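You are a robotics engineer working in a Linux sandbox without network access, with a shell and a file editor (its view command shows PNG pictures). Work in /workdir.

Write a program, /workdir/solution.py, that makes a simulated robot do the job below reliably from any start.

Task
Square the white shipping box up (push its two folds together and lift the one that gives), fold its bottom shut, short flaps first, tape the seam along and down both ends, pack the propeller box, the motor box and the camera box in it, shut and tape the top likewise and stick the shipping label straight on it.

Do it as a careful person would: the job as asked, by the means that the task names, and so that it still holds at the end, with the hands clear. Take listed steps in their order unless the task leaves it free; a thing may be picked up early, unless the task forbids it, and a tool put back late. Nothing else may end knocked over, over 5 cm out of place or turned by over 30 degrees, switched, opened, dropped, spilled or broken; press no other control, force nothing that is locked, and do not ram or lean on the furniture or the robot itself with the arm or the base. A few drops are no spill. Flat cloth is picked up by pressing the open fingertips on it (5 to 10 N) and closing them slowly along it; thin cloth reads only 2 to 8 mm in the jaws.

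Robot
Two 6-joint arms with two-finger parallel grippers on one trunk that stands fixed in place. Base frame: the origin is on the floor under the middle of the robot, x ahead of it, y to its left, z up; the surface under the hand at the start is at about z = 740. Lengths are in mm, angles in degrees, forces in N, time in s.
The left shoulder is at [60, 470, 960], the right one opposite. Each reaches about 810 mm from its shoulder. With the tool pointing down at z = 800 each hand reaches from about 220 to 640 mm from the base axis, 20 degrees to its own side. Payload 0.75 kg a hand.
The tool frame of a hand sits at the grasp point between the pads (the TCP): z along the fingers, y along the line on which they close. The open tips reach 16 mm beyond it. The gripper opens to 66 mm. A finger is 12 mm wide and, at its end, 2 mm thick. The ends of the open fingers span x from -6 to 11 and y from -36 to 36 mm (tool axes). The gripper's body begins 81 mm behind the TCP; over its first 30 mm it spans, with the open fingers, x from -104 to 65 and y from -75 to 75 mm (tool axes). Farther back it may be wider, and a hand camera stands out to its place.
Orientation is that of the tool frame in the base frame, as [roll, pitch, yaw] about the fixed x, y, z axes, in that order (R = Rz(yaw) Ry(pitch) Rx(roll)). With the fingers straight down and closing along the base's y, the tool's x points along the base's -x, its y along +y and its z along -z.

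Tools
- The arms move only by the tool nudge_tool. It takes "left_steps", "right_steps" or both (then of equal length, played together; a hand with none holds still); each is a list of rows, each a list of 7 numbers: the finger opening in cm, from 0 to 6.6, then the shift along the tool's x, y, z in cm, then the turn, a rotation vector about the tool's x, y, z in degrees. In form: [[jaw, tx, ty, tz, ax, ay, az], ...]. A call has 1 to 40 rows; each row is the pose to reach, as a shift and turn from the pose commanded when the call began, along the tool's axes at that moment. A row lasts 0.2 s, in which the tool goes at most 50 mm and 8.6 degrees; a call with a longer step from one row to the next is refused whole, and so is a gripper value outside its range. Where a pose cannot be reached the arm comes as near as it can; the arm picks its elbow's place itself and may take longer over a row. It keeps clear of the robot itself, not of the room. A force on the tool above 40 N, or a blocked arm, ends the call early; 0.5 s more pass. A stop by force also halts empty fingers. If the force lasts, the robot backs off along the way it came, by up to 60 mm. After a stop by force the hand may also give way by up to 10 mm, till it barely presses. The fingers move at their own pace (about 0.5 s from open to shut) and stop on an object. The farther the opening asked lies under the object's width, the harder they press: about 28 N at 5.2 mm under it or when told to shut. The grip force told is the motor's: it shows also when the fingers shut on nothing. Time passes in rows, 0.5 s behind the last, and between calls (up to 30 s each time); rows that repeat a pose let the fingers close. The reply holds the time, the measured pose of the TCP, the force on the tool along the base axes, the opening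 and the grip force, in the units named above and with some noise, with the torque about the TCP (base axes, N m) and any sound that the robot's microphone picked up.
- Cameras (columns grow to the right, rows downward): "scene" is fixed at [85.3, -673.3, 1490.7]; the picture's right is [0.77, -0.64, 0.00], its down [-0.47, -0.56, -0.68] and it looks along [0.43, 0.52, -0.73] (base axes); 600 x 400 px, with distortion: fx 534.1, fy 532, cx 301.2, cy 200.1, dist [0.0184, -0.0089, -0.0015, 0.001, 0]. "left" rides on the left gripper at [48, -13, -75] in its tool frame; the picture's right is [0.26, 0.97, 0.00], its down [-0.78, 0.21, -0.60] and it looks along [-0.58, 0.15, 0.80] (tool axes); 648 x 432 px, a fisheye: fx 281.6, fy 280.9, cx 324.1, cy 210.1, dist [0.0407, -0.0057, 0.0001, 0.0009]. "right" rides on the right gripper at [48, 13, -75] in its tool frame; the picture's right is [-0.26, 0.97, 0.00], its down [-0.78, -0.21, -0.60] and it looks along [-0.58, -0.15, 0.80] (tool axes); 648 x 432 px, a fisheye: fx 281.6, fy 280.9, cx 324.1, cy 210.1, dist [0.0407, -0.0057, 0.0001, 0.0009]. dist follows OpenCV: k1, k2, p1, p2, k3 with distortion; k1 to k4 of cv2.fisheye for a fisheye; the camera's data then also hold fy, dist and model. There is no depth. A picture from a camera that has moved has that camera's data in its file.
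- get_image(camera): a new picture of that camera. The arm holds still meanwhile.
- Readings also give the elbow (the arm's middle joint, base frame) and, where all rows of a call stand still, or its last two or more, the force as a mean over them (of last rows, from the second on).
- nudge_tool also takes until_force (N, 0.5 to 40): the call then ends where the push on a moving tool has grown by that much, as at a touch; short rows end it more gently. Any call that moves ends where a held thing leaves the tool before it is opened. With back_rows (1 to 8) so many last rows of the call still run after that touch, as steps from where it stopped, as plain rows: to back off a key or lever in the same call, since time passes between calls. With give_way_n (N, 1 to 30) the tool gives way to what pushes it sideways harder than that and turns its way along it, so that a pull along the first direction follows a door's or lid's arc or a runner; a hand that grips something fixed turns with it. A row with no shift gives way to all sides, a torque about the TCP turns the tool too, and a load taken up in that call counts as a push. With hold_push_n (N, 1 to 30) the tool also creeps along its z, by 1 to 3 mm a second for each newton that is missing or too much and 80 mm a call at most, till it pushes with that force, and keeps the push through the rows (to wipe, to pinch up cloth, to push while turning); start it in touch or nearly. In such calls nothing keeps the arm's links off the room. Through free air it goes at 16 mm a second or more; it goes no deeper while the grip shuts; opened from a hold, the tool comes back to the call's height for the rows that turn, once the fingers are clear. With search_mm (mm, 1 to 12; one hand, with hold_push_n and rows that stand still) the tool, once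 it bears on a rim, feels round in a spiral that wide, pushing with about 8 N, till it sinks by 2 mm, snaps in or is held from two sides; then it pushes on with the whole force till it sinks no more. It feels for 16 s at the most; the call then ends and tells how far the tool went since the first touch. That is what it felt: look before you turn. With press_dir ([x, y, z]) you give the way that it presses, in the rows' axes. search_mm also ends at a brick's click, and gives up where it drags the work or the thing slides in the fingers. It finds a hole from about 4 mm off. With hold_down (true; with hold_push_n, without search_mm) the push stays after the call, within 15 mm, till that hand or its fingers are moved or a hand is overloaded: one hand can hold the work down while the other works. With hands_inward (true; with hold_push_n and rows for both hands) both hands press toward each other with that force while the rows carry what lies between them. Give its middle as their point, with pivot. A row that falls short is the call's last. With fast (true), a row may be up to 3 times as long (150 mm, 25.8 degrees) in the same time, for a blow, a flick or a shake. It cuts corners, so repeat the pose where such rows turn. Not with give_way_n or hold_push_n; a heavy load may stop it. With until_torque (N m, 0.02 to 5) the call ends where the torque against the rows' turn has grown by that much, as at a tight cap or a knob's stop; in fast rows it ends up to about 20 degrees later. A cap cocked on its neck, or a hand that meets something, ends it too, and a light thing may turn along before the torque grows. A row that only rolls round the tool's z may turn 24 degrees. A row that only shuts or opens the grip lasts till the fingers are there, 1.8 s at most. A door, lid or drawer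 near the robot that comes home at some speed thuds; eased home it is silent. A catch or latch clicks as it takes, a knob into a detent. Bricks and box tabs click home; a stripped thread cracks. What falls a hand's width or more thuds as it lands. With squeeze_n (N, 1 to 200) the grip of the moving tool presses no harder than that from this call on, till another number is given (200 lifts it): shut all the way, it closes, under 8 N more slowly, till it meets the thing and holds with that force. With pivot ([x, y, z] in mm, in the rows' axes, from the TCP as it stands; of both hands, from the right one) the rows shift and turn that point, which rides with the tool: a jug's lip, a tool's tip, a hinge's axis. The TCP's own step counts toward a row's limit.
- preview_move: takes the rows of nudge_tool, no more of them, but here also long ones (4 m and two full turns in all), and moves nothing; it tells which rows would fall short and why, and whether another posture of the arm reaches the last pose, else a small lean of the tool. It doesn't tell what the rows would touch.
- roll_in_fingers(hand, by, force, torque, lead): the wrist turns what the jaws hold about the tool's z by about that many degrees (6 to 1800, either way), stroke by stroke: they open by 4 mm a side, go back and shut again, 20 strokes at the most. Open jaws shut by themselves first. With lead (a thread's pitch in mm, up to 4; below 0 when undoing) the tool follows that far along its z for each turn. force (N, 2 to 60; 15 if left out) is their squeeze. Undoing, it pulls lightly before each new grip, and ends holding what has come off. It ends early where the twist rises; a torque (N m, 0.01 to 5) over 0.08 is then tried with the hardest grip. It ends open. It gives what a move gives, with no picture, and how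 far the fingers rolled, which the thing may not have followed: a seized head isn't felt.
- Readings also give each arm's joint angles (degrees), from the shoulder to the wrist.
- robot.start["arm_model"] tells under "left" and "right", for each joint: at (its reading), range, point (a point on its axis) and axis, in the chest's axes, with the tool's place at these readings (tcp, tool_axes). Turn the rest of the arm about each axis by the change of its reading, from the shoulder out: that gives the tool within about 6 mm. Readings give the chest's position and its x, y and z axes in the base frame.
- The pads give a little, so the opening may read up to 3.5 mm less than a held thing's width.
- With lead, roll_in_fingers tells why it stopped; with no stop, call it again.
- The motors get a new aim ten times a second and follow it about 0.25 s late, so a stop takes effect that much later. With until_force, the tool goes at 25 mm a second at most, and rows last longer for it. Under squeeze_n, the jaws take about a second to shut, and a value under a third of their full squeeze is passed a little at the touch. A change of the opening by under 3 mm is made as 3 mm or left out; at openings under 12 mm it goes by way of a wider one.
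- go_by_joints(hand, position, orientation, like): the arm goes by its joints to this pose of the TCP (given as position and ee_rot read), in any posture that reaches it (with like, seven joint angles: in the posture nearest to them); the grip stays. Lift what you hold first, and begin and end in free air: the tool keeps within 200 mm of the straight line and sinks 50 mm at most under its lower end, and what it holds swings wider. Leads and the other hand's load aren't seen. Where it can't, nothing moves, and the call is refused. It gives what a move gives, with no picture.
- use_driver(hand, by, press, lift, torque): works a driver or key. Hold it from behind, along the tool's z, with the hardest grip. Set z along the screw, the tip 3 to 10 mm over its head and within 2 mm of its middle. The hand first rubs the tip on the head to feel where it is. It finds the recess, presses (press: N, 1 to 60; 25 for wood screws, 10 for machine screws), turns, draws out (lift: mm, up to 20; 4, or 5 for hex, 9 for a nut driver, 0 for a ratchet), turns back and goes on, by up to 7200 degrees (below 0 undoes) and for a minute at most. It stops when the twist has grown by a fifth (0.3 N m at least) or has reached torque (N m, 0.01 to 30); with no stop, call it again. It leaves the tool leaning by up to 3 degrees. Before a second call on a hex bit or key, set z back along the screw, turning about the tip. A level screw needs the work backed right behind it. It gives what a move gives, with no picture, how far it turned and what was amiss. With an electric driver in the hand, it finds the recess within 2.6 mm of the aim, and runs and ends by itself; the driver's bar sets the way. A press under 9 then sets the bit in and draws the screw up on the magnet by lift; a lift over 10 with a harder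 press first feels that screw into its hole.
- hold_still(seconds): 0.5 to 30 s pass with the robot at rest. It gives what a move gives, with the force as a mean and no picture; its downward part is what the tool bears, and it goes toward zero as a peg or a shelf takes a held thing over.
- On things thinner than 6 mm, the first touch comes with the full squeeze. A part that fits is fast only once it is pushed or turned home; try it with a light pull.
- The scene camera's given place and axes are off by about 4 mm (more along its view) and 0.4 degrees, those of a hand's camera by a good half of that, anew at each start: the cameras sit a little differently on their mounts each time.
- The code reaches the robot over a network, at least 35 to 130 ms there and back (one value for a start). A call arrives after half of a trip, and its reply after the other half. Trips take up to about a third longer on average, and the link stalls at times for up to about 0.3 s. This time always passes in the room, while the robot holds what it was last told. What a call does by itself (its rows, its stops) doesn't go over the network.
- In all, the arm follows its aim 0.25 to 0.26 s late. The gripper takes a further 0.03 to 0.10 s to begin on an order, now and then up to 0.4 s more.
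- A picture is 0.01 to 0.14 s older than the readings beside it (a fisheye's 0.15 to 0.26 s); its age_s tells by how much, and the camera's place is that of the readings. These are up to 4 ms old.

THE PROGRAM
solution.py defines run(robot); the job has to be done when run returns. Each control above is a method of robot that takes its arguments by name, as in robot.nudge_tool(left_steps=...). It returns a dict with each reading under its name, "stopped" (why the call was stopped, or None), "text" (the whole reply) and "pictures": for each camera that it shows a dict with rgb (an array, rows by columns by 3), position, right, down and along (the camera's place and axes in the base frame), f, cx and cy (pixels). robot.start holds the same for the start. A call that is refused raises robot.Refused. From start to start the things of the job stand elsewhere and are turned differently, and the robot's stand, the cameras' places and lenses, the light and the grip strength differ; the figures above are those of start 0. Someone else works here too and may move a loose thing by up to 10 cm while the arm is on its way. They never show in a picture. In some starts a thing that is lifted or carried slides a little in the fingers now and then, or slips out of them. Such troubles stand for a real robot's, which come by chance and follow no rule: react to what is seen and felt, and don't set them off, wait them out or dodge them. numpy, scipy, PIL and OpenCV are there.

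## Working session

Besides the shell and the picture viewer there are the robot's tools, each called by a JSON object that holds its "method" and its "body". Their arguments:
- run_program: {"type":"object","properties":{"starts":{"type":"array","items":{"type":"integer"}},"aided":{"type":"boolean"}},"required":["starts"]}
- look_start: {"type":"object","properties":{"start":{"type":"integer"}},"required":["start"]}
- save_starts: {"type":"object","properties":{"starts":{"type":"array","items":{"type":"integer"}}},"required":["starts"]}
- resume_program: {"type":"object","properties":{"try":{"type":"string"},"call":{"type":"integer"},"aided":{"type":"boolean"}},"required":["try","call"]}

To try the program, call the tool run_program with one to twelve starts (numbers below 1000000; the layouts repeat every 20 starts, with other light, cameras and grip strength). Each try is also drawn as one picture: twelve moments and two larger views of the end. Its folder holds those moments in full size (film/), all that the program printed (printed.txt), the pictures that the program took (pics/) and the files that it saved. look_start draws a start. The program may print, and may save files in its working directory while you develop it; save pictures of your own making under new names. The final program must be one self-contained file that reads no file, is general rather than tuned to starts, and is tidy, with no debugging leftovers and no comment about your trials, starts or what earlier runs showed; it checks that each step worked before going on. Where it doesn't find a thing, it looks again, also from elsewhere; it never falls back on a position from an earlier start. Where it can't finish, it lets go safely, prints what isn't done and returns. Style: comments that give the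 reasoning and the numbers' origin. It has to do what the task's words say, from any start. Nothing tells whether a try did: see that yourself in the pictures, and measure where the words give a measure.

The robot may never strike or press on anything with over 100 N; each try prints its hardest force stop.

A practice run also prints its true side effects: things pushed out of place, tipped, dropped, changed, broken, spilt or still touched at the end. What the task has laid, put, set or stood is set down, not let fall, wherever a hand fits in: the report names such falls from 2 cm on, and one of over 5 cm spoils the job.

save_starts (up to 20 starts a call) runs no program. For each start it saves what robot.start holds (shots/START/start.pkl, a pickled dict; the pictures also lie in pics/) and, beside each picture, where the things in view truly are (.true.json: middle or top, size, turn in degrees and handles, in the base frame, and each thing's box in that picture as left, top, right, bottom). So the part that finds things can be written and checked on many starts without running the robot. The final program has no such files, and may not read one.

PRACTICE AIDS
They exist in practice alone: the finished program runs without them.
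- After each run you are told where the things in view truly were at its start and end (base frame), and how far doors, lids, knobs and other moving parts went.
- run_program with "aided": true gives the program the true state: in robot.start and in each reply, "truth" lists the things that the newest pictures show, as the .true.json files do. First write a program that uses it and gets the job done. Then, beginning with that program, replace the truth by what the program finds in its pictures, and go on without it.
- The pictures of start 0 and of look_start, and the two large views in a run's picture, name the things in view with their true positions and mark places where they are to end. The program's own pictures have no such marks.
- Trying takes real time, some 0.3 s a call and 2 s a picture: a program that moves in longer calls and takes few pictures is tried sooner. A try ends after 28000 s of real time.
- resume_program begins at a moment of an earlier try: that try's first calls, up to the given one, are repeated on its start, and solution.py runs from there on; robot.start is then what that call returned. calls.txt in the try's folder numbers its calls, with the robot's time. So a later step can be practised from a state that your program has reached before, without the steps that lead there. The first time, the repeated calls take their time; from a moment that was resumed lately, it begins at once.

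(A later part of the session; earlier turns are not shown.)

```bash
cd /workdir; cat final/7look.py final/2bot.py; cat r.sh src/dev.py src/scan_flip6.py
```

```text
# ---------------------------------------------------------------------------------------------------------------
# Looking

# Joint angles from which the hand cameras see the whole mat. They are spread over the postures that the job needs,
# so that each joint's zero error shows, and they keep 100 mm above the table.
SURVEY = {
    "left": [(-16, 21, 112, -89, 81, -38), (-21, 12, 104, -67, 60, -105), (-54, 38, 56, -2, 91, -95), (-67, 38, 65, 17, 87, 7),
             (-39, 43, 50, -41, 91, 40), (-84, 55, 46, 63, 96, 125), (-90, 25, 86, 65, 40, 146), (-91, 8, 116, 69, 64, 90),
             (-54, -6, 131, -18, 19, 87)],
    "right": [(-24, -22, 135, 34, 90, -54), (-23, -17, 144, 62, 49, 104), (-5, 16, 114, 60, 84, 70), (60, 48, 41, 5, 80, 136),
              (61, 10, 109, -10, 34, 12), (68, -26, 152, -66, 36, -10), (45, 34, 74, -9, 111, -49), (70, 50, 52, -45, 113, -135),
              (97, 22, 104, -67, 78, -118)]}
OVERVIEW = {"left": [pose([300, 300, 1040], ry(200)), pose([370, 130, 1050], ry(180))],
            "right": [pose([360, -500, 1040], ry(195)), pose([370, -200, 1060], ry(180))]}
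# Until they are found: where things may lie on the table, and where the leaflet may stand at the nearest.
UNSEEN_THINGS = [block([500, 0, 780], [700, 1600, 100]), block([547, -150, 871], [10, 1260, 282], ry(20)), block([800, -150, 870], [410, 1260, 280])]
# A thing counts as seen if the pictures have edges along this share of its outline; chance gives less than half of it.
# With the second share, no better fit is sought.
SEEN, SURE = 0.4, 0.6


class Looker(Mover):
    """Adds the cameras, and with them the knowledge of where the things are."""

    def __init__(self, robot):
        super().__init__(robot)
        self.mounts = {h: inv(arm.told) @ told_pose(robot.start["pictures"][h]) for h, arm in self.arms.items()}
        # How far each camera sits off its given place.
        self.seats = {"scene": Unknown([4, 4, 6, 0.4, 0.4, 0.4]), **{h: Unknown([2, 2, 3.5, 0.25, 0.25, 0.25]) for h in HANDS}}
        self.wares = [Ware("propeller box", (140, 44, 30), YELLOW, (0, -40, 180, 10, 38)),
                      Ware("motor box", (52, 52, 40), RED, (41, 24, 0, 3, 0)),
                      Ware("camera box", (70, 48, 34), BLUE, (-32, 24, 180, 3, 8))]
        self.box, self.gun, self.label = Box(), Gun(), Label("label")
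        self.feeder, self.leaflet = Feeder("label feeder"), Leaflet("leaflet")
        self.mat = self.doubted = None

    def shoot(self, camera):
        picture = self.robot.get_image(camera=camera)["pictures"][camera]
        T, seat, arm = told_pose(picture), self.seats[camera], self.arms.get(camera)
        if arm:
            q = arm.q = ik(camera, T @ inv(self.mounts[camera]))
        # The other arm cannot hide what a hand holds from that hand's camera.
        balls = np.vstack([true_balls(a, a.q, a.opening) for a in ([arm] if arm and arm.held else self.arms.values())])
        if arm:
            return Shot(picture, lambda: arm.pose_at(q) @ self.mounts[camera] @ nudged(seat.value), [arm.errors, seat], balls)
        return Shot(picture, lambda: T @ nudged(seat.value), [seat], balls)

    def others(self, thing):
        return [t for t in self.things if t is not thing]

    def tour(self):
        """Pictures of the whole mat, from all those survey postures that are free."""
        shots = []
        self.travel(**REST)
        for h in HANDS:
            for T in OVERVIEW[h] + [fk(h, q) for q in SURVEY[h]]:
                if not self.things or self.rehearse(self.space(), 20, lambda bot: bot.travel(**{h: T})).room > 20:
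                    self.travel(**{h: T})
                    shots.append(self.shoot(h))
            self.travel(**{h: REST[h]})
        return shots + [self.shoot("scene")]

    def survey(self):
        """Finds all things, and from them the errors of the arms and the cameras."""
        self.fixed, shots = UNSEEN_THINGS, []
        errors = [arm.errors for arm in self.arms.values()] + list(self.seats.values())
        things = [*self.wares, self.box, self.gun, self.label]
        for _ in range(2):
            shots += self.tour()
            rough_fit(shots, self.wares, errors)
            # The boxes, which both hands see, correct the arms so far that the rest can be found.
            for group in (things[:4], things):
                for thing in [thing for thing in (*group, self.leaflet) if thing.met < SURE]:
                    twins = list(seek(shots, thing))
                    for twin in twins:
                        fit(shots, [twin])
                    thing.become(max(twins, key=lambda twin: twin.met))
                fit(shots, group, [self.leaflet], errors)
            missing = [thing.name for thing in things if thing.met < SEEN]
            if not missing:
                break
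        else:
            raise GiveUp("cannot find the " + ", ".join(missing))
        fit(shots, [self.leaflet], things, reaches=WIDE)
        self.feeder.where.expect(self.label.where.value)
        self.things = [*things, self.feeder, self.leaflet]
        cells = np.stack(np.meshgrid(np.arange(100, 900, 10), np.arange(-800, 520, 10), TABLE), axis=3)[:, :, 0]
        kinds = np.array([shot.kind_at(shot.pixels(cells.reshape(-1, 3)).reshape(*cells.shape[:2], 2)) for shot in shots])
        green = (kinds == MAT).sum(axis=0) > 1 + 0.5 * (kinds != UNSEEN).sum(axis=0)
        green = cv2.morphologyEx(green.astype(np.uint8), cv2.MORPH_OPEN, np.ones((4, 4), np.uint8))
        self.mat = cv2.convexHull(cells[green > 0][:, :2].astype(np.float32))
        # Other work, all of it low, lies a hand's width beyond both ends of the mat.
        self.fixed = [block([500, y, TABLE], [1000, 1000, 80]) for y in (self.mat[:, 0, 1].min() - 570, self.mat[:, 0, 1].max() + 570)]

    def inside_mat(self, points):
        """How far inside the mat's edge the outermost point is. The mat ends where the table does."""
        return min(cv2.pointPolygonTest(self.mat, (float(p[0]), float(p[1])), True) for p in points)

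    def viewpoint(self, hand, target, azimuth):
        """A free pose from which the hand's camera looks past the fingers at the target, about toward `azimuth`."""
        space = self.space()
        for elevation, distance, swing, up in itertools.product((48, 60, 75), (430, 370, 310), (0, -20, 20, -45, 45), (1, -1)):
            sight = lean(azimuth + swing, 90 - elevation)
            T = pose(target - distance * sight, axes_zx(sight, np.cross(up * Z, sight)) @ rx(-7)) @ inv(self.mounts[hand])
            if self.rehearse(space, 25, lambda bot: bot.travel(**{hand: T})).room > 25:
                return T
        return REST[hand]

    def views(self, targets, azimuths=(-60, 105)):
        """Pictures from all cameras; each hand looks at its target."""
        self.jaws(**{h: OPEN for h, arm in self.arms.items() if not arm.held})
        self.travel(**{h: self.viewpoint(h, *aim) for h, *aim in zip(HANDS, targets, azimuths)})
        return [self.shoot(camera) for camera in self.seats]

    def look(self, thing, *guesses):
        """Looks at a thing from both sides and takes the state that fits best. Gives the pictures.

        The guesses are copies of the thing, the likeliest first. Unless one fits well, they are sought all over the mat, at
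        last from many more places.
        """
        guesses, others, found = guesses or thing.guesses(), self.others(thing), []
        thing.become(guesses[0])
        shots = self.views([thing.frame()[:3, 3]] * 2)
        # A thing that may have fallen over has many ways to fit by half, and none that fits as well as it did.
        for effort, enough in enumerate((SURE, SURE, 0.3) if thing.stances else (SURE, SEEN, SEEN)):
            shots += self.tour() if effort == 2 else []
            for guess in guesses:
                for twin in seek(shots, guess) if effort else [guess.at()]:
                    fit(shots, [twin], others, reaches=WIDE)
                    found += [(twin, 10 * (guess is guesses[0]))] * int(twin.met > min(enough, SEEN))
            if any(twin.met > enough for twin, _ in found):
                best, _ = max(found, key=lambda pair: self.evidence(shots, pair[0], others) + pair[1])
                thing.become(best)
                return shots
        raise GiveUp(f"cannot find the {thing.name}")

    def evidence(self, shots, guess, others):
        """Sight lines through the guess count against it where they show the mat, and for it where only it could hide the mat."""
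        count = 200 * guess.met
        for shot in shots:
            eye, kind, through = shot.frames()[0][:3, 3], shot.kind[2::4, 2::4].ravel(), shot.covered_by([guess])
            hiding = shot.sight[through & ~shot.covered_by(others) & (kind != MAT) & (kind != UNSEEN) & (shot.sight[:, 2] < 0)]
            count += sum(self.inside_mat([eye + line * (TABLE - eye[2]) / line[2]]) > 0 for line in hiding) - np.sum(through & (kind == MAT))
        return count

    def arrive(self, thing, **poses):
        self.travel(**poses)
        self.check(thing, *poses)

    def check(self, thing, *hands):
        """Checks that a thing is still there. A small thing's place is measured anew from close by."""
        shots, guess = [self.shoot(camera) for camera in hands + ("scene",) * (thing is self.box)], thing.at()
        fit(shots, [guess], self.others(thing))
        far, turned = gap(guess.frame(), thing.frame())
        if thing is self.box:
            # Either sign alone misleads: the hands hide much of the outline, and card in the shade looks as green as the mat.
            suspect = (guess.met < 0.25 or far > 8 or turned > 4) and share(shots, thing.inner_points(), MAT) > 0.04
            # An alarm is followed by a better look. If that found the box in its place, the alarm is not raised again.
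            if suspect and (self.doubted is None or (np.array(gap(self.doubted, thing.frame())) > [7, 3]).any()):
                self.doubted = thing.frame()
                raise Hindered("the shipping box seems to have been moved")
        elif guess.met < SEEN or far > 15:
            raise Hindered(f"the {thing.name} has been moved")
        else:
            thing.become(guess)

    def hold(self, hand, thing, grasp):
        """Checks that the hand holds the thing, and gives the grasp as the hand's camera shows it."""
        on_table = not thing.holder
        self.bear(hand, thing, grasp)
        arm, shot = self.arms[hand], self.shoot(hand)
        if thing is self.label:
            # Its glue keeps it from sliding. It shows only its edge to this camera, but the feeder has to be bare.
            left_behind = thing.at()
            fit([shot], [left_behind])
            if left_behind.met > 0.6:
                thing.set_free()
                raise Hindered("the label is still on its feeder")
            return grasp
        for droop in (0, -12, 12, -24, 24):
            thing.slip.expect([0, 0, 0, 0, droop, 0])
            fit([shot], [thing], reaches=WIDE)
            if thing.met > 0.5:
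                break
        # What seems to be a shift or turn that the jaws forbid is an error of the camera.
        thing.taken_by(arm, nudged(thing.slip.value * [1, 0, 1, 0, 1, 0] * (thing.met > 0.5)) @ thing.in_hand)
        # If it seems to be sunk into the table, the hand is higher than reckoned and has to set it down lower.
        thing.sunk = thing.height - thing.frame()[2, 3] if on_table else thing.sunk
        return inv(thing.in_hand)


# A joint comes to rest short of its command: by its friction in the way it last turned, and by what its soft
# drive yields to a torque. Both were measured on the arms (degrees; degrees per N m).
FRICTION = vec(0.15, 0.5, 0.42, 0.19, 0.26, 0.2)
FRICTION_PER_NM = vec(0, 0.088, 0, 0, 0, 0)
YIELD_PER_NM = vec(0.3, 0.205, 0.085, 0.54, 0.25, 1.1)
OPEN, FINGERTIP = 66.0, vec(3.5, 0, 16)


def joint_torques(points, axes, at, force, last=5):
    """Torques (N m) that a force at a point puts on the joints up to `last`."""
    torques = np.einsum("ij,ij->i", np.cross(at - points, force), axes) / 1000
    torques[last + 1:] = 0
    return torques


class Arm:
    """One arm. `q` are its joints as read; poses are true ones, corrected by the errors that the pictures showed."""

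    def __init__(self, hand):
        self.hand = hand
        # Zero errors of the six joints, then the shift and the tilt of the arm's foot (it dips a little forward).
        self.errors = Unknown([1, 1, 1, 3, 3, 3, 4, 4, 3, 0.3, 0.3], [0] * 9 + [0.1, 0.4])
        self.q = self.told = self.opening = self.cmd = self.goal = self.held = None
        self.way, self.trim, self.push = np.zeros(6), np.zeros(6), np.zeros(3)
        self.jaw = self.jaw_sent = OPEN

    def read(self, reply):
        h = self.hand
        self.told = pose(reply[h + "_position"], Rotation.from_euler("xyz", reply[h + "_ee_rot"], degrees=True).as_matrix())
        self.q = ik(h, self.told, flipped=reply[h + "_joint angles"][5] < 0)
        self.opening = reply[h + "_finger_gap"]

    def foot(self):
        errors, shoulder = self.errors.value, SHOULDER[self.hand]
        R = rotv([errors[9], errors[10], 0])
        return pose(shoulder + errors[6:9] - R @ shoulder, R)

    def pose_at(self, q):
        return self.foot() @ fk(self.hand, q + self.errors.value[:6])

    def joints_at(self, T):
        return ik(self.hand, inv(self.foot()) @ T) - self.errors.value[:6]

    @property
    def pose(self):
        return self.pose_at(self.q)

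    def command(self, q, before, push):
        """The pose to command so that the joints come from `before` to q and press with `push` there."""
        self.way = np.where(np.abs(q - before) > 0.03, np.sign(q - before), self.way)
        T, points, axes = chain(self.hand, q)
        weights = [((points[1] + points[2]) / 2, 0.8, 1), ((points[2] + points[3]) / 2, 0.7, 2), (apply(T, [-12, 0, -110]), 0.9, 5)]
        tip = apply(T, FINGERTIP)
        if self.held:
            weights.append((apply(T @ self.held.in_hand, self.held.middle), self.held.mass, 5))
            tip = apply(T @ self.held.in_hand, self.held.tip)
        torque = sum(joint_torques(points, axes, at, -9.81 * kg * Z, last) for at, kg, last in weights)
        torque -= joint_torques(points, axes, tip, push)
        friction = FRICTION + FRICTION_PER_NM * np.abs(torque)
        return fk(self.hand, q + self.way * friction - YIELD_PER_NM * torque + self.trim)


def subdivide(starts, paths, step, turn):
    """Cuts the hands' paths alike into pieces of at most `step` mm and `turn` degrees."""
    before, rows = dict(starts), {h: [] for h in paths}
    for k in range(len(next(iter(paths.values())))):
        n = max(int(np.ceil(max(np.array(gap(before[h], paths[h][k])) / [step, turn]) - 1e-3)) for h in paths) or 1
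        for h in paths:
            rows[h] += [blend(before[h], paths[h][k], (i + 1) / n) for i in range(n)]
            before[h] = paths[h][k]
    return rows


def as_lists(poses):
    return {h: p if isinstance(p, list) else [p] for h, p in poses.items()}


class Bot:
    """Moves the soft arms to true poses, and presses with them by commanding what the wanted force will bend them."""

    def __init__(self, robot):
        self.robot, self.sounds = robot, []
        self.arms = {h: Arm(h) for h in HANDS}
        self.read(robot.start)

    def read(self, reply):
        self.reply = reply
        self.sounds += [line for line in reply["text"].splitlines() if line.startswith("heard")]
        for arm in self.arms.values():
            arm.read(reply)

    def listen(self):
        self.sounds = []

    def heard(self, sound):
        return any(sound in line for line in self.sounds)

    def take_over(self, *hands):
        """Rows count from the commanded pose, which no reading tells: command one that holds the arm where it is."""
        for h in hands:
            arm = self.arms[h]
            arm.way, arm.trim = np.zeros(6), np.zeros(6)
            arm.cmd = arm.command(arm.q, arm.q, arm.push)
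            try:
                self.read(self.robot.go_by_joints(
                    hand=h, position=arm.cmd[:3, 3].tolist(), like=np.insert(arm.q * MIRROR[h], 2, 0).tolist(),
                    orientation=Rotation.from_matrix(arm.cmd[:3, :3]).as_euler("xyz", degrees=True).tolist()))
            except self.robot.Refused:
                arm.cmd = arm.told
            arm.goal = arm.pose

    def send(self, commands, wait):
        """Plays commanded poses and then `wait` rows at rest. Gives the reason if the robot stopped on the way."""
        rows = subdivide({h: self.arms[h].cmd for h in commands}, commands, 49, 8.5)
        rows = {h: r + r[-1:] * wait for h, r in rows.items()}
        for first in range(0, len(next(iter(rows.values()))), 40):
            steps = {}
            for h in rows:
                arm, part = self.arms[h], rows[h][first:first + 40]
                shifts = [inv(arm.cmd) @ T for T in part]
                steps[h + "_steps"] = [[arm.jaw / 10, *(D[:3, 3] / 10).tolist(), *logr(D[:3, :3]).tolist()] for D in shifts]
                arm.cmd, arm.jaw_sent = part[-1], arm.jaw
            self.read(self.robot.nudge_tool(**steps))
            stopped = self.reply["stopped"]
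            if stopped:
                self.take_over(*rows)
                return stopped
        return None

    def follow(self, joint_rows, push=None, squeeze=0, wait=1):
        """Takes the arms through rows of joint angles. Within three rows they take up a push, and a squeeze toward each other.

        The force is reckoned from the motors, and friction alone can trip its stop: then the rest goes at half speed.
        """
        for _ in range(3):
            commands = {}
            tips = {h: [apply(self.arms[h].pose_at(q), FINGERTIP) for q in rows] for h, rows in joint_rows.items() if squeeze}
            for h, rows in joint_rows.items():
                arm = self.arms[h]
                before, commands[h] = arm.q, []
                for k, q in enumerate(rows):
                    wanted = (push or {}).get(h, np.zeros(3)) + (squeeze and squeeze * unit(tips[other(h)][k] - tips[h][k]))
                    share = min(1.0, (k + 1) / min(3, len(rows)))
                    commands[h].append(arm.command(q, before, arm.push + share * (wanted - arm.push)))
                    before = np.where(np.abs(q - before) > 0.03, q, before)
                arm.goal, arm.push = arm.pose_at(rows[-1]), wanted
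            stopped = self.send(commands, wait)
            for arm in self.arms.values():
                if arm.held and arm.opening < arm.held.width - 8:
                    raise Hindered(f"the {arm.held.name} has left the fingers")
            if not stopped:
                return
            k = np.argmin(sum(np.abs(np.array(rows) - self.arms[h].q).sum(axis=1) for h, rows in joint_rows.items()))
            rest = {h: [self.arms[h].q] + rows[k:] for h, rows in joint_rows.items()}
            joint_rows = {h: [q for a, b in zip(rows, rows[1:]) for q in ((a + b) / 2, b)] for h, rows in rest.items()}
        raise Hindered(stopped)

    def move(self, step=25, turn=6, push=None, squeeze=0, wait=1, **poses):
        """Moves the hands on straight lines through one pose each, or through lists of as many poses."""
        rows = subdivide({h: self.arms[h].goal for h in poses}, as_lists(poses), step, turn)
        self.follow({h: [self.arms[h].joints_at(T) for T in rows[h]] for h in rows}, push, squeeze, wait)

    def settle(self, *hands, tolerance=1.0):
        """In free air: trims the commands until the hands are where they were sent. Straight moves keep the trim."""
        for _ in range(5):
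            commands = {}
            for h in hands:
                arm = self.arms[h]
                far, turned = gap(arm.pose, arm.goal)
                if far > tolerance or turned > 0.7 * tolerance:
                    q = arm.joints_at(arm.goal)
                    short = q - arm.q
                    arm.trim = np.clip(arm.trim + np.where(short * arm.way > 0, 0.9, 0.4) * short * (np.abs(short) > 0.03), -2, 2)
                    commands[h] = [arm.command(q, arm.q, arm.push)]
            if not commands:
                return
            if self.send(commands, wait=0):
                raise Hindered("a hand met something")

    def jaws(self, **openings):
        """Sets the openings that the jaws take with the next move."""
        for h, opening in openings.items():
            self.arms[h].jaw = opening

    def grip(self, **openings):
        """Opens or shuts the jaws with the hands still. Card that gives way can stop the call; then it is repeated."""
        self.jaws(**openings)
        still = {h: [self.arms[h].cmd] for h in openings if openings[h] != self.arms[h].jaw_sent}
        if still and self.send(still, wait=2):
            self.send({h: [self.arms[h].cmd] for h in still}, wait=2)
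#!/bin/bash
# r.sh [run call [stop_at]]: dev build
cd /workdir; : > /tmp/r.py
[ -n "$1" ] && [ "$1" != - ] && echo "RESUME = ('$(basename $(ls -d runs/$1*|head -1))', $2)" >> /tmp/r.py
[ -n "$3" ] && echo "STOP_AT = \"$3\"" >> /tmp/r.py
./b.sh final/*.py src/dev.py /tmp/r.py $EXTRA


# ---- development only
import pickle, time, traceback
np.set_printoptions(precision=1, suppress=True, linewidth=220)
_out = open('out.txt', 'w'); _print = print
def log(*a): _print(*a, file=_out, flush=True)
MAX_H = 7; _h = []
def print(*a):
    _print(str(a[0])[:110]); log('PRINT', *a); _h.append(1)
    if len(_h) >= MAX_H and 'While' in a[0]: raise SystemExit
RESUME = None; VERB = False
TRUE = {'shipping box': 'white shipping box', 'tape gun': 'blue tape gun'}
class Count:
    def __init__(s, r): s.r = r; s.start = r.start; s.n = 0; s.Refused = r.Refused; s.truth = {}; s.heard = []; s.t = 0
    def __getattr__(s, k):
        f = getattr(s.r, k)
        def g(**kw):
            s.n += 1
            try: r = f(**kw)
            except s.Refused as e: log('  call', s.n, k, 'REFUSED', str(e)[:150]); raise
            s.t = r.get('t', s.t)
            if k == 'get_image':
                for x in r.get('truth') or []: s.truth[x['name']] = dict(x, n=s.n)
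                return r
            extra = [l for l in r.get('text', '').split('\n') if l and not l.startswith(('t:', 'left_', 'right_', 'chest', 'left joints', 'right joints', 'stopped in')) and 'stops so far' not in l]
            s.heard += ['%d:%s' % (s.n, l[7:30]) for l in extra if l.startswith('heard')]; extra = [l for l in extra if not l.startswith('heard')]
            if r.get('stopped') or extra: log('  call', s.n, 'STOP', (r.get('stopped') or '')[:100], [e[:120] for e in extra])
            return r
        return g
class Pick(pickle.Pickler):
    def persistent_id(s, o):
        if isinstance(o, Count): return 'robot'
        if isinstance(o, type) and globals().get(o.__name__) is o: return o.__name__
class Unpick(pickle.Unpickler):
    def persistent_load(s, k): return None if k == 'robot' else globals()[k]
_share = share
def share(shots, points, colour, outward=None):
    v = _share(shots, points, colour, outward)
    if colour == MAT or v < 0.9: log('    share', colour, len(points), '%.2f' % v)
    return v
class Dev(Job):
    def views(s, targets, *a):
        shots = super().views(targets, *a)
        if a:
            rim = s.box.rim()
            log('    tape', *[''.join('.+#'[int(2.99 * _share(shots, apply(rim, [(x, side * 113.5, z) for x in (-9, 0, 9)]), TAPE, side * rim[:3, 1]))] for z in range(-2, -75, -5)) for side in (-1, 1)],
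                ''.join('.+#'[int(2.99 * _share(shots, apply(rim, [(x, y, CARD) for x in (-9, 9)]), TAPE, Z))] for y in range(-108, 109, 6)),
                'facing', *['%.2f' % (unit(x.frames()[0][:3, 3] - t) @ rim[:3, 1]) for x, t in zip(shots[1:], targets)])
        return shots
    def n(s): return s.robot.n
    def shoot(s, camera):
        shot = super().shoot(camera); shot.n = s.n(); shot.camera = camera
        s.__dict__.setdefault('cams', {})[s.n()] = (camera, shot.frames()[0], np.vstack([true_balls(a, a.q, a.opening) for a in s.arms.values()])); return shot
    def tell(s, thing):
        tr = s.robot.truth; fresh = lambda k: tr[k] if k in tr and tr[k]['n'] > s.n() - 4 else None
        if thing is s.box:
            a = ' '.join(''.join(w[0] for w in k.replace('white shipping ', '').split()[1:3]).upper() + '=%.0f' % v['now'] for k, v in sorted(tr.items()) if 'now' in v and fresh(k) and abs(v['now']) > 3)
            t = fresh('white shipping box'); off = ''
            if t:
                W = [T @ [CARD / 2, 0, 0, 1] for T in thing.frames()[6::3]]
                d = min((w[:3] - t['centre'] for w in W), key=np.linalg.norm); off = 'off %s yaw %s tilt %s' % (d, t.get('yaw'), t.get('tilt'))
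            return '%s %s fl %s met %.2f | %s %s' % (thing.stance, thing.where.value, thing.flaps.value.round(), thing.met, off, a)
        t = fresh(next((k for k in tr if thing.name in k and (thing.name != 'label' or k.endswith('label'))), ''))
        T = thing.frame()
        return '%s %s %s %.1f met %.2f | %s' % (thing.name, thing.stance if thing.stances and thing.stance != list(thing.stances)[0] else '', T[:3, 3], heading(T[:, 0]), thing.met, 'off %s yaw %s tilt %s' % (T[:3, 3] - t['centre'], t.get('yaw'), t.get('tilt')) if t else '')
    def look(s, thing, *g):
        shots = super().look(thing, *g)
        log('  ', s.n(), 'look', s.tell(thing)); s.dump(); return shots
    def arrive(s, thing, **poses):
        super().arrive(thing, **poses)
        if thing is not s.box and VERB: log('  ', s.n(), 'arrive', s.tell(thing))
    def hold(s, hand, thing, grasp):
        r = super().hold(hand, thing, grasp); D = inv(grasp) @ r
        if VERB or thing.met < 0.5 or (np.array(gap(grasp, r)) > [5, 5]).any(): log('  ', s.n(), 'hold', s.tell(thing), 'moved', D[:3, 3], logr(D[:3, :3]))
        return r
    def do(s, action, thing, *args, touching=()):
        b = s.best(-200, s.space([thing, *touching]), action, thing, *args); n = s.n()
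        log(' ', n, action.__name__, thing.name[:6], *(['room %.0f' % b.room, b.way] if b else ['NO ROOM']), *[a.where.value for a in args if isinstance(a, Box)])
        if b and b.room < 4: why(s, s.space([thing, *touching]), action, thing, *args, *b.way, top=2, print=lambda *a: log('     ', *a))
        try: super().do(action, thing, *args, touching=touching)
        finally:
            if s.robot.heard: log('    heard', ' '.join(s.robot.heard)); s.robot.heard = []
    def dump(s): pickle.dump(s.__dict__.get('cams'), open('cams.pkl', 'wb'))
    def attempt(s, name, act):
        with open('state%d.pkl' % s.n(), 'wb') as f: Pick(f).dump(s.__dict__)
        log('STEP', s.n(), name, 't=%.0f cpu=%.0f' % (s.robot.t, time.process_time()))
        if name == STOP_AT: raise SystemExit
        return super().attempt(name, act)
    def take_over(s, *hands):
        if not (RESUME and s.n() == RESUME[1]): super().take_over(*hands)
    def work(s):
        if RESUME: s.gun_home = s.home
        super().work()
    def survey(s):
        if RESUME: return
        super().survey()
        log('  survey', *['%.2f' % t.met for t in s.things[:6]], s.box.where.value, *[s.arms[h].errors.value[:6] for h in HANDS])
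STOP_AT = None
exec(open('/workdir/tools/why.py').read())
def run(robot):
    if not RESUME: pickle.dump({k: v if k != 'pictures' else {c: {a: b for a, b in p.items() if a != 'rgb'} for c, p in v.items()} for k, v in robot.start.items()}, open('start.pkl', 'wb'))
    job = Dev.__new__(Dev) if RESUME else Dev(Count(robot))
    if RESUME:
        d = Unpick(open('/workdir/runs/%s/state%d.pkl' % RESUME, 'rb')).load(); d['robot'] = Count(robot); job.__dict__.update(dict(sounds=[], scant=SCANT, doubted=None, aside=11), **d); job.robot.n = RESUME[1]
        for a in job.arms.values(): a.jaw_sent = a.jaw
        Dev.home = job.gun_home; upgrade(job)
    try: job.run()
    except SystemExit: pass
    except Exception: log(traceback.format_exc())
    job.dump(); log('END', job.n(), 't=%.0f cpu=%.0f' % (job.robot.t, time.process_time()))
def upgrade(job):
    for t in [job.gun, job.gun_home]:
        if t.stance is None: t.rest('plate')
    for w in job.wares:
        if w.stance is None: w.__dict__.update({k: v for k, v in Ware(w.name, tuple(int(x) for x in w.size), w.shapes[0][1], w.slot).__dict__.items() if k in ('colour', 'stances', 'stance')})
# dev: flips there and back with several settings, logs the roll error after each phase
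def roll_now(bot):
    bot.shoot('scene'); tr = bot.robot.truth
    g = lambda k: np.array(tr['white shipping box' + k]['centre'], float) if tr.get('white shipping box' + k, {}).get('n', 0) == bot.n() else None
    tips = {h: apply(bot.arms[h].pose, [3.5, 0, 16]) for h in HANDS}; ax = unit(tips['left'] - tips['right']); side = unit(np.cross(Z, ax)); up = np.cross(ax, side)
    roll, off = np.nan, {}
    for w, b in ((g(''), g(' front top flap')), (g(' back wall'), g(' back top flap'))):
        if w is not None and b is not None:
            d = unit(b - w); e = np.cross(d, ax); h = 'left' if (w - (tips['left'] + tips['right']) / 2) @ ax > 0 else 'right'; o = tips[h] - w
            roll = np.degrees(np.arctan2(d @ side, -d @ up)); off[h[0]] = '%.0f,%.0f' % (o @ e, o @ d)
    return roll, off, g
_sq = squeezed
def squeezed(bot, frames, *hold, **how):
    if isinstance(bot, Rehearsal): return _sq(bot, frames, *hold, **how)
    out = []
    for f in frames:
        _sq(bot, [f], *hold, **how); a, off, g = roll_now(bot); out.append('%.0f' % a)
    log('    roll', *out, off, bot.robot.heard)
_cb = Dev.change_box
def _once(s, outcomes, action, *a):
    if action is flip: s.box.where.value[:2] += s.box.ground()[:2, 1] * ERR
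    r = _cb(s, outcomes, action, *a)
    if action is flip and ONCE: raise SystemExit
    return r
Dev.change_box = _once
ERR, ONCE = 0, True
```

```bash
cd /workdir; cat final/4see.py
```

```text
# ---------------------------------------------------------------------------------------------------------------
# Seeing. Things are convex solids of known size and colour. Their outlines are matched to the edges in the
# pictures, and one least-squares fit places the things and the cameras (and so corrects the arms' readings).

MAT, WHITE, YELLOW, RED, BLUE, ORANGE, OTHER, UNSEEN, BROWN = range(9)
TAPE = ORANGE, YELLOW, BROWN    # in the shade it is paler, and in the mat's green light less red


def project(cam, pose_cam, pts):
    """Pixels of base-frame points; NaN for those that the lens does not show."""
    p = apply(inv(pose_cam), np.atleast_2d(pts))
    k = cam["dist"]
    if cam["model"] == "fisheye":
        r = np.maximum(np.hypot(p[:, 0], p[:, 1]), 1e-9)
        t = np.arctan2(r, p[:, 2])
        t2 = t * t
        s = t * (1 + t2 * (k[0] + t2 * (k[1] + t2 * (k[2] + t2 * k[3])))) / r
        x, y = p[:, 0] * s, p[:, 1] * s
    else:
        z = np.maximum(p[:, 2], 1.0)
        a, b = np.clip(p[:, 0] / z, -1.5, 1.5), np.clip(p[:, 1] / z, -1.5, 1.5)
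        r2 = a * a + b * b
        s = 1 + r2 * (k[0] + r2 * (k[1] + r2 * k[4]))
        x = a * s + 2 * k[2] * a * b + k[3] * (r2 + 2 * a * a)
        y = b * s + k[2] * (r2 + 2 * b * b) + 2 * k[3] * a * b
    return np.column_stack([cam["f"] * x + cam["cx"], cam["fy"] * y + cam["cy"]])


def rays(cam, pose_cam, px):
    px = np.asarray(px, float).reshape(-1, 1, 2)
    K = np.array([[cam["f"], 0, cam["cx"]], [0, cam["fy"], cam["cy"]], [0, 0, 1]])
    undistort = cv2.fisheye.undistortPoints if cam["model"] == "fisheye" else cv2.undistortPoints
    n = undistort(px, K, np.asarray(cam["dist"], float)).reshape(-1, 2)
    d = np.column_stack([n, np.ones(len(n))])
    return d / np.linalg.norm(d, axis=1, keepdims=True) @ pose_cam[:3, :3].T


def told_pose(cam):
    R = np.column_stack([cam["right"], cam["down"], cam["along"]])
    u, _, vt = np.linalg.svd(R)
    return pose(cam["position"], u @ vt)


def colours(rgb):
    """Colour class of each pixel. Logarithms of channel ratios do not change with brightness."""
    level = np.log(cv2.GaussianBlur(rgb, (0, 0), 0.8).astype(np.float32) + 4)
    green = level[..., 1]
    r, b = level[..., 0] - green, level[..., 2] - green
    mat = (r + b < -0.25) & (r + b > -0.7) & (np.abs(r - b + 0.13) < 0.33)
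    lit = green > 3.5
    shade = np.median(green[mat & lit]) if (mat & lit).sum() > 3000 else 4.7
    kinds = {MAT: mat & lit,
             WHITE: (np.abs(r + b) < 0.2) & (np.abs(r - b) < 0.33) & (green > shade - 0.1),
             YELLOW: (b < -0.5) & (r < -0.27 * b) & (r > -0.2),
             ORANGE: (b < -0.47) & (r > -0.27 * b) & (r < -0.9 * b),
             RED: (r > 0.35) & (b > -0.4 * r) & (b < 0.3),
             BLUE: (b - r > 0.6) & (b > 0.22),
             BROWN: (r - b > 0.42) & (r > 0) & lit}
    return np.select(list(kinds.values()), list(kinds), OTHER).astype(np.uint8)


class Shot:
    """A picture, and the camera's pose as a function of the unknowns. `balls` cover the robot."""

    def __init__(self, picture, carrier, unknowns, balls):
        self.lens, self.rgb, self.carrier = picture, picture["rgb"], carrier
        self.play = Unknown([0.7] * 3 + [0.12] * 3)
        self.unknowns = [*unknowns, self.play]
        height, width = self.rgb.shape[:2]
        coarse = np.mgrid[2:height:4, 2:width:4][::-1].transpose(1, 2, 0)
        T = self.frames()[0]
        sight = self.sight = rays(picture, T, coarse)
        balls = balls[np.linalg.norm(balls[:, :3] - T[:3, 3], axis=1) > balls[:, 3] + 12]
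        to_ball = balls[:, :3] - T[:3, 3]
        distance = np.linalg.norm(to_ball, axis=1)
        cover = np.cos(np.arcsin(balls[:, 3] / distance) + np.radians(1.5))
        hidden = (sight @ (to_ball.T / distance) > cover).any(axis=1)
        # The fisheyes are black beyond some 63 degrees from their axis.
        hidden |= sight @ T[:3, 2] < np.cos(np.radians(61))
        self.kind = colours(self.rgb)
        self.kind[cv2.resize(hidden.reshape(coarse.shape[:2]).astype(np.uint8), (width, height), interpolation=cv2.INTER_NEAREST) > 0] = UNSEEN

    def frames(self):
        return [self.carrier() @ nudged(self.play.value)]

    def pixels(self, points):
        return project(self.lens, self.frames()[0], points)

    def kind_at(self, px):
        px = np.clip(px, -9, 9999).astype(np.float32)
        return cv2.remap(self.kind, px[..., 0], px[..., 1], cv2.INTER_NEAREST, borderValue=UNSEEN)

    def covered_by(self, things):
        """Which of the sight lines, one to every fourth pixel each way, meet the things."""
        eye = self.frames()[0][:3, 3]
        cones = [outline(apply(T, cuboid(2 * half)), eye)[1] for thing in things for T, half in thing.blocks()]
        return np.any([within(normals, self.sight) for normals in cones], axis=0)


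def outline(corners, eye):
    """The silhouette of a convex solid: its corners from the eye, and outward normals of the planes through its sides."""
    sight = corners - eye
    middle = sight.mean(axis=0)
    flat = sight @ axes_zx(middle, [0.3, 0.9, 0.1])
    flat = 1000 * flat[:, :2] / np.maximum(flat[:, 2:], 5)
    ring = sight[cv2.convexHull(flat.astype(np.float32), returnPoints=False).ravel()]
    normals = np.cross(ring, np.roll(ring, -1, axis=0))
    normals /= np.maximum(np.linalg.norm(normals, axis=1, keepdims=True), 1e-9)
    return ring, normals * -np.sign(normals @ middle)[:, None]


def within(normals, sight):
    return (sight @ normals.T < 0).all(axis=1)


def border(inside, outside):
    """Where along lines of half-pixel steps the one kind lies 2.5 to 4 pixels before and the other as far after."""
    return inside[:, :-16] & inside[:, 3:-13] & outside[:, 16:] & outside[:, 13:-3]


def edge_matches(shot, things, others, reach):
    """Samples the things' outlines and seeks each sample's edge up to `reach` pixels along its normal.

    Gives per thing: the solid's number, the point, its normal, and how far out the edge was seen (pixels; NaN if not).
    """
    T, f = shot.frames()[0], shot.lens["f"]
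    eye = T[:3, 3]
    cones = [(thing, k, colour, *outline(corners, eye)) for thing in [*things, *others] for k, (corners, colour) in enumerate(thing.solids())]
    found = {}
    for thing in things:
        parts = []
        for owner, k, colour, ring, normals in cones:
            if owner is thing:
                side = np.roll(ring, -1, axis=0) - ring
                ends = np.cumsum(np.linalg.norm(np.cross(ring, side), axis=1) / (ring ** 2).sum(axis=1) * f)
                along = np.interp(np.arange(2.0, ends[-1], 4.0), np.r_[0, ends], np.arange(len(ends) + 1))
                i = along.astype(int)
                parts.append(np.column_stack([ring[i] + (along - i)[:, None] * side[i], normals[i], np.tile([k, colour], (len(i), 1))]))
        sight, normal, (solid, colour) = (lambda a: (a[:, :3], a[:, 3:6], a[:, 6:].T.astype(int)))(np.vstack(parts))
        pixel = np.linalg.norm(sight, axis=1, keepdims=True) / f
        free = sight @ T[:3, 2] > 0.3 * f * pixel[:, 0]
        for out in (0.3, 4 + reach / 2):
            for cone in cones:
                free &= ~within(cone[4], sight + out * pixel * normal)
        px = project(shot.lens, T, eye + sight)
        free &= shot.kind_at(px[None])[0] != UNSEEN if len(px) else free
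        if free.sum() < 3:
            continue
        sight, normal, solid, colour, pixel, px = (a[free] for a in (sight, normal, solid, colour, pixel, px))
        across = project(shot.lens, T, eye + sight + pixel * normal) - px
        steps = np.arange(-reach - 4, reach + 4.1, 0.5)
        line = (px[:, None] + across[:, None] * steps[:, None]).astype(np.float32)
        kind = shot.kind_at(line)
        own = kind == colour[:, None]
        edge = border(own, ~own & (kind != UNSEEN))
        # Shade takes the colour from white card and glare from blue things, but they still stand out against the mat or the roll.
        for faded, around in (WHITE, MAT), (BLUE, (MAT, *TAPE)):
            edge |= border(own | (kind == WHITE) | (kind == OTHER), np.isin(kind, around)) & (colour[:, None] == faded)
        rgb = cv2.remap(shot.rgb, line[..., 0], line[..., 1], cv2.INTER_LINEAR).astype(np.float32)
        change = np.linalg.norm(rgb[:, 10:-6] - rgb[:, 6:-10], axis=2)
        steps = steps[8:-8]
        score = change * edge * np.exp(-(steps / reach) ** 2)
        rows, j = np.arange(len(px)), np.clip(score.argmax(axis=1), 1, len(steps) - 2)
        before, peak, after = (change[rows, j + d] for d in (-1, 0, 1))
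        offset = steps[j] + 0.5 * np.clip(0.5 * (before - after) / np.minimum(before - 2 * peak + after, -1e-3), -1, 1)
        good = (score.max(axis=1) > 8) & (peak >= np.maximum(before, after) - 2)
        found[thing] = (solid, eye + sight, normal, np.where(good, offset, np.nan))
    return found


def twists(owner, columns, size):
    """How the owner's frames shift and turn (about the origin) with each of the free unknowns."""
    back = np.array([inv(T) for T in owner.frames()])
    out = np.zeros((len(back), 6, size))
    for unknown in owner.unknowns:
        for k, column in enumerate(columns.get(unknown, ())):
            unknown.value[k] += 1e-3
            D = (np.array(owner.frames()) @ back - np.eye(4)) / 1e-3
            unknown.value[k] -= 1e-3
            out[:, :, column] = np.column_stack([D[:, :3, 3], D[:, 2, 1], D[:, 0, 2], D[:, 1, 0]])
    return out


def adjust(matches, free, scatter):
    """One robust Gauss-Newton step on the `free` unknowns. `matches` holds what edge_matches gave for each shot."""
    ends = np.cumsum([len(u.value) for u in free])
    columns = {u: range(end - len(u.value), end) for u, end in zip(free, ends)}
    moves = {thing: twists(thing, columns, ends[-1]) for thing in {t for found in matches.values() for t in found}}
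    J, offsets = [np.zeros((0, ends[-1]))], [np.zeros(0)]
    for shot, found in matches.items():
        eye, camera = shot.frames()[0][:3, 3], twists(shot, columns, ends[-1])
        for thing, match in found.items():
            solid, point, normal, offset = (a[np.isfinite(match[3])] for a in match)
            slope = normal * shot.lens["f"] / np.linalg.norm(point - eye, axis=1, keepdims=True)
            J.append(np.einsum("ni,nik->nk", np.hstack([slope, np.cross(point, slope)]), (moves[thing] - camera)[solid]))
            offsets.append(offset)
    J, offsets = np.vstack(J), np.concatenate(offsets)
    firm = np.concatenate([u.spread for u in free]) ** -2.0
    pull = firm * np.concatenate([u.expected - u.value for u in free])
    step = np.zeros(ends[-1])
    for soft in scatter * vec(4, 2, 1.4, 1, 1):
        weight = 1 / (soft ** 2 + (offsets - J @ step) ** 2) / 3
        normal_matrix = J.T @ (weight[:, None] * J) + np.diag(firm)
        step = np.linalg.solve(normal_matrix, J.T @ (weight * offsets) + pull)
    doubt = np.sqrt(np.diag(np.linalg.inv(normal_matrix)))
    for u in free:
        u.value += step[columns[u]]
        u.doubt = doubt[columns[u]]


# How far (pixels) the edges are sought in each round of a fit.
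NEAR, WIDE = (14, 10, 7, 5, 3, 3), (28, 20, 14, 10, 7, 5, 3, 3)


def fit(shots, things, others=(), also=(), reaches=NEAR):
    """Fits the things (and the unknowns in `also`) to the shots; each then has the share of its outline that was met."""
    free = [u for thing in things for u in thing.unknowns] + [shot.play for shot in shots] + list(also)
    for reach in reaches:
        matches = {shot: edge_matches(shot, things, others, reach) for shot in shots}
        adjust(matches, free, max(0.5, reach / 7))
    for thing in things:
        offsets = np.concatenate([found[thing][3] for found in matches.values() if thing in found] + [np.full(10, np.nan)])
        thing.met = np.mean(np.abs(np.nan_to_num(offsets, nan=9)) < 1.5)


def seek(shots, thing, cell=4.0):
    """Copies of the thing, where its cross-sections have its colour in all shots and their surroundings have not.

    End for end a thing may look much the same, so each third of a full turn has its own copy.
    """
    turns, solids = thing.turns, thing.at(0, 0, 0).solids()
    rim = int(max(np.linalg.norm(corners[:, :2], axis=1).max() for corners, _ in solids) / cell) + 7
    xs, ys = (np.arange(low - rim * cell, high + rim * cell, cell) for low, high in thing.region)
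    scores = np.zeros((len(turns), len(xs), len(ys)), np.float32)
    for z, colour in thing.levels:
        grid = np.stack([*np.meshgrid(xs, ys, indexing="ij"), np.full(scores.shape[1:], z)], axis=2).reshape(-1, 3)
        votes, voters = np.full(scores.shape[1:], 0.1, np.float32), np.full(scores.shape[1:], 0.3, np.float32)
        for shot in shots:
            kind = shot.kind_at(shot.pixels(grid).reshape(len(xs), len(ys), 2))
            votes += (kind == colour) + (kind == OTHER) * max(thing.shaded, 0.6 * (colour == BLUE))
            voters += kind != UNSEEN
        # Closing fills in the lettering.
        cover, section = cv2.morphologyEx(votes / voters, cv2.MORPH_CLOSE, np.ones((7, 7), np.uint8)), []
        for corners in (corners for corners, c in solids if c == colour):
            height = corners[:, 2] - z
            section += [p for p, h in zip(corners, height) if abs(h) < 7]
            section += [a + (b - a) * ha / (ha - hb) for a, ha in zip(corners, height) for b, hb in zip(corners, height) if ha < 0 < hb]
        for k, turn in enumerate(turns):
            ring = cv2.convexHull(np.round(16 * ((np.array(section) @ rz(turn).T)[:, 1::-1] / cell + rim)).astype(np.int32))
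            body = cv2.fillConvexPoly(np.zeros((2 * rim + 1,) * 2, np.uint8), ring, 1, shift=4)
            around = cv2.dilate(body, np.ones((9, 9), np.uint8)) - body
            inner = body - cv2.erode(body, np.ones((13, 13), np.uint8))
            scores[k] += cv2.filter2D(cover ** 2, -1, inner / inner.sum() - around / around.sum())
    count = max(1, round(np.ptp(turns) / 120))
    for sector, score in zip(np.array_split(turns, count), np.array_split(scores[:, rim:-rim, rim:-rim], count)):
        k, i, j = np.unravel_index(score.argmax(), score.shape)
        yield thing.at(xs[i + rim], ys[j + rim], sector[k])


def blobs(shot, thing):
    """Sight lines (camera axes) to patches on the mat that have the thing's colour and about its size."""
    (corners, colour), T = thing.shapes[0], shot.frames()[0]
    patch = cv2.morphologyEx((shot.kind == colour).astype(np.uint8), cv2.MORPH_CLOSE, np.ones((5, 5), np.uint8))
    found = []
    for contour in cv2.findContours(patch, cv2.RETR_EXTERNAL, cv2.CHAIN_APPROX_SIMPLE)[0]:
        moments = cv2.moments(cv2.convexHull(contour))
        if moments["m00"] < 100:
            continue
        px = vec(moments["m10"], moments["m01"]) / moments["m00"]
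        sight = rays(shot.lens, T, px)[0]
        distance = (thing.height - T[2, 3]) / min(sight[2], -0.05)
        ring = contour[:, 0] - px
        around = shot.kind_at((px + ring * (1 + 5 / np.linalg.norm(ring + 1e-3, axis=1, keepdims=True)))[None])
        area = moments["m00"] * (distance / shot.lens["f"]) ** 2 / np.prod(np.ptp(corners, axis=0)[:2])
        if np.mean(around == MAT) > 0.6 and 0.5 < area < 2.5 and distance < 1100:
            found.append((sight @ T[:3, :3], T[:3, 3] + distance * sight))
    return found


def rough_fit(shots, goods, unknowns):
    """A first correction of the readings, which may be 8 degrees off, from the middles of the coloured boxes."""
    seen = {(shot, thing): blobs(shot, thing) for shot in shots for thing in goods}
    for thing in goods:
        spots = np.array([spot[:2] for shot in shots for _, spot in seen[shot, thing]]).reshape(-1, 2)
        spots = spots[(np.abs(spots - [400, 150]) < [300, 350]).all(axis=1)]
        if len(spots):
            support = np.exp(-np.linalg.norm(spots[:, None] - spots, axis=2) ** 2 / 60 ** 2).sum(axis=1)
            thing.where.expect([*spots[support.argmax()], 0])
    for gate in (80, 50, 30, 20, 12):
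        matches = {shot: {} for shot in shots}
        for (shot, thing), patches in seen.items():
            T, middle = shot.frames()[0], thing.frame()[:3, 3]
            axes = axes_zx(middle - T[:3, 3], T[:3, 0])
            for sight, _ in patches:
                offset = shot.lens["f"] * (T[:3, :3] @ sight) @ axes[:, :2]
                if np.linalg.norm(offset) < gate:
                    matches[shot][thing] = (np.zeros(2, int), np.array([middle, middle]), axes[:, :2].T, offset)
        adjust(matches, [thing.where for thing in goods] + unknowns, gate / 10)


def share(shots, points, colour, outward=None):
    """The share of the points that have this colour (or one of these) in some shot, among those that any shot shows.

    Points on a face with the normal `outward` count only in the shots that face it.
    """
    facing = [shot for shot in shots if outward is None or unit(shot.frames()[0][:3, 3] - points.mean(axis=0)) @ outward > 0.3]
    kinds = np.array([shot.kind_at(shot.pixels(points)[None])[0] for shot in facing] + [np.full(len(points), UNSEEN)])
    return np.isin(kinds, colour).any(axis=0).sum() / max((kinds != UNSEEN).any(axis=0).sum(), 1)
```

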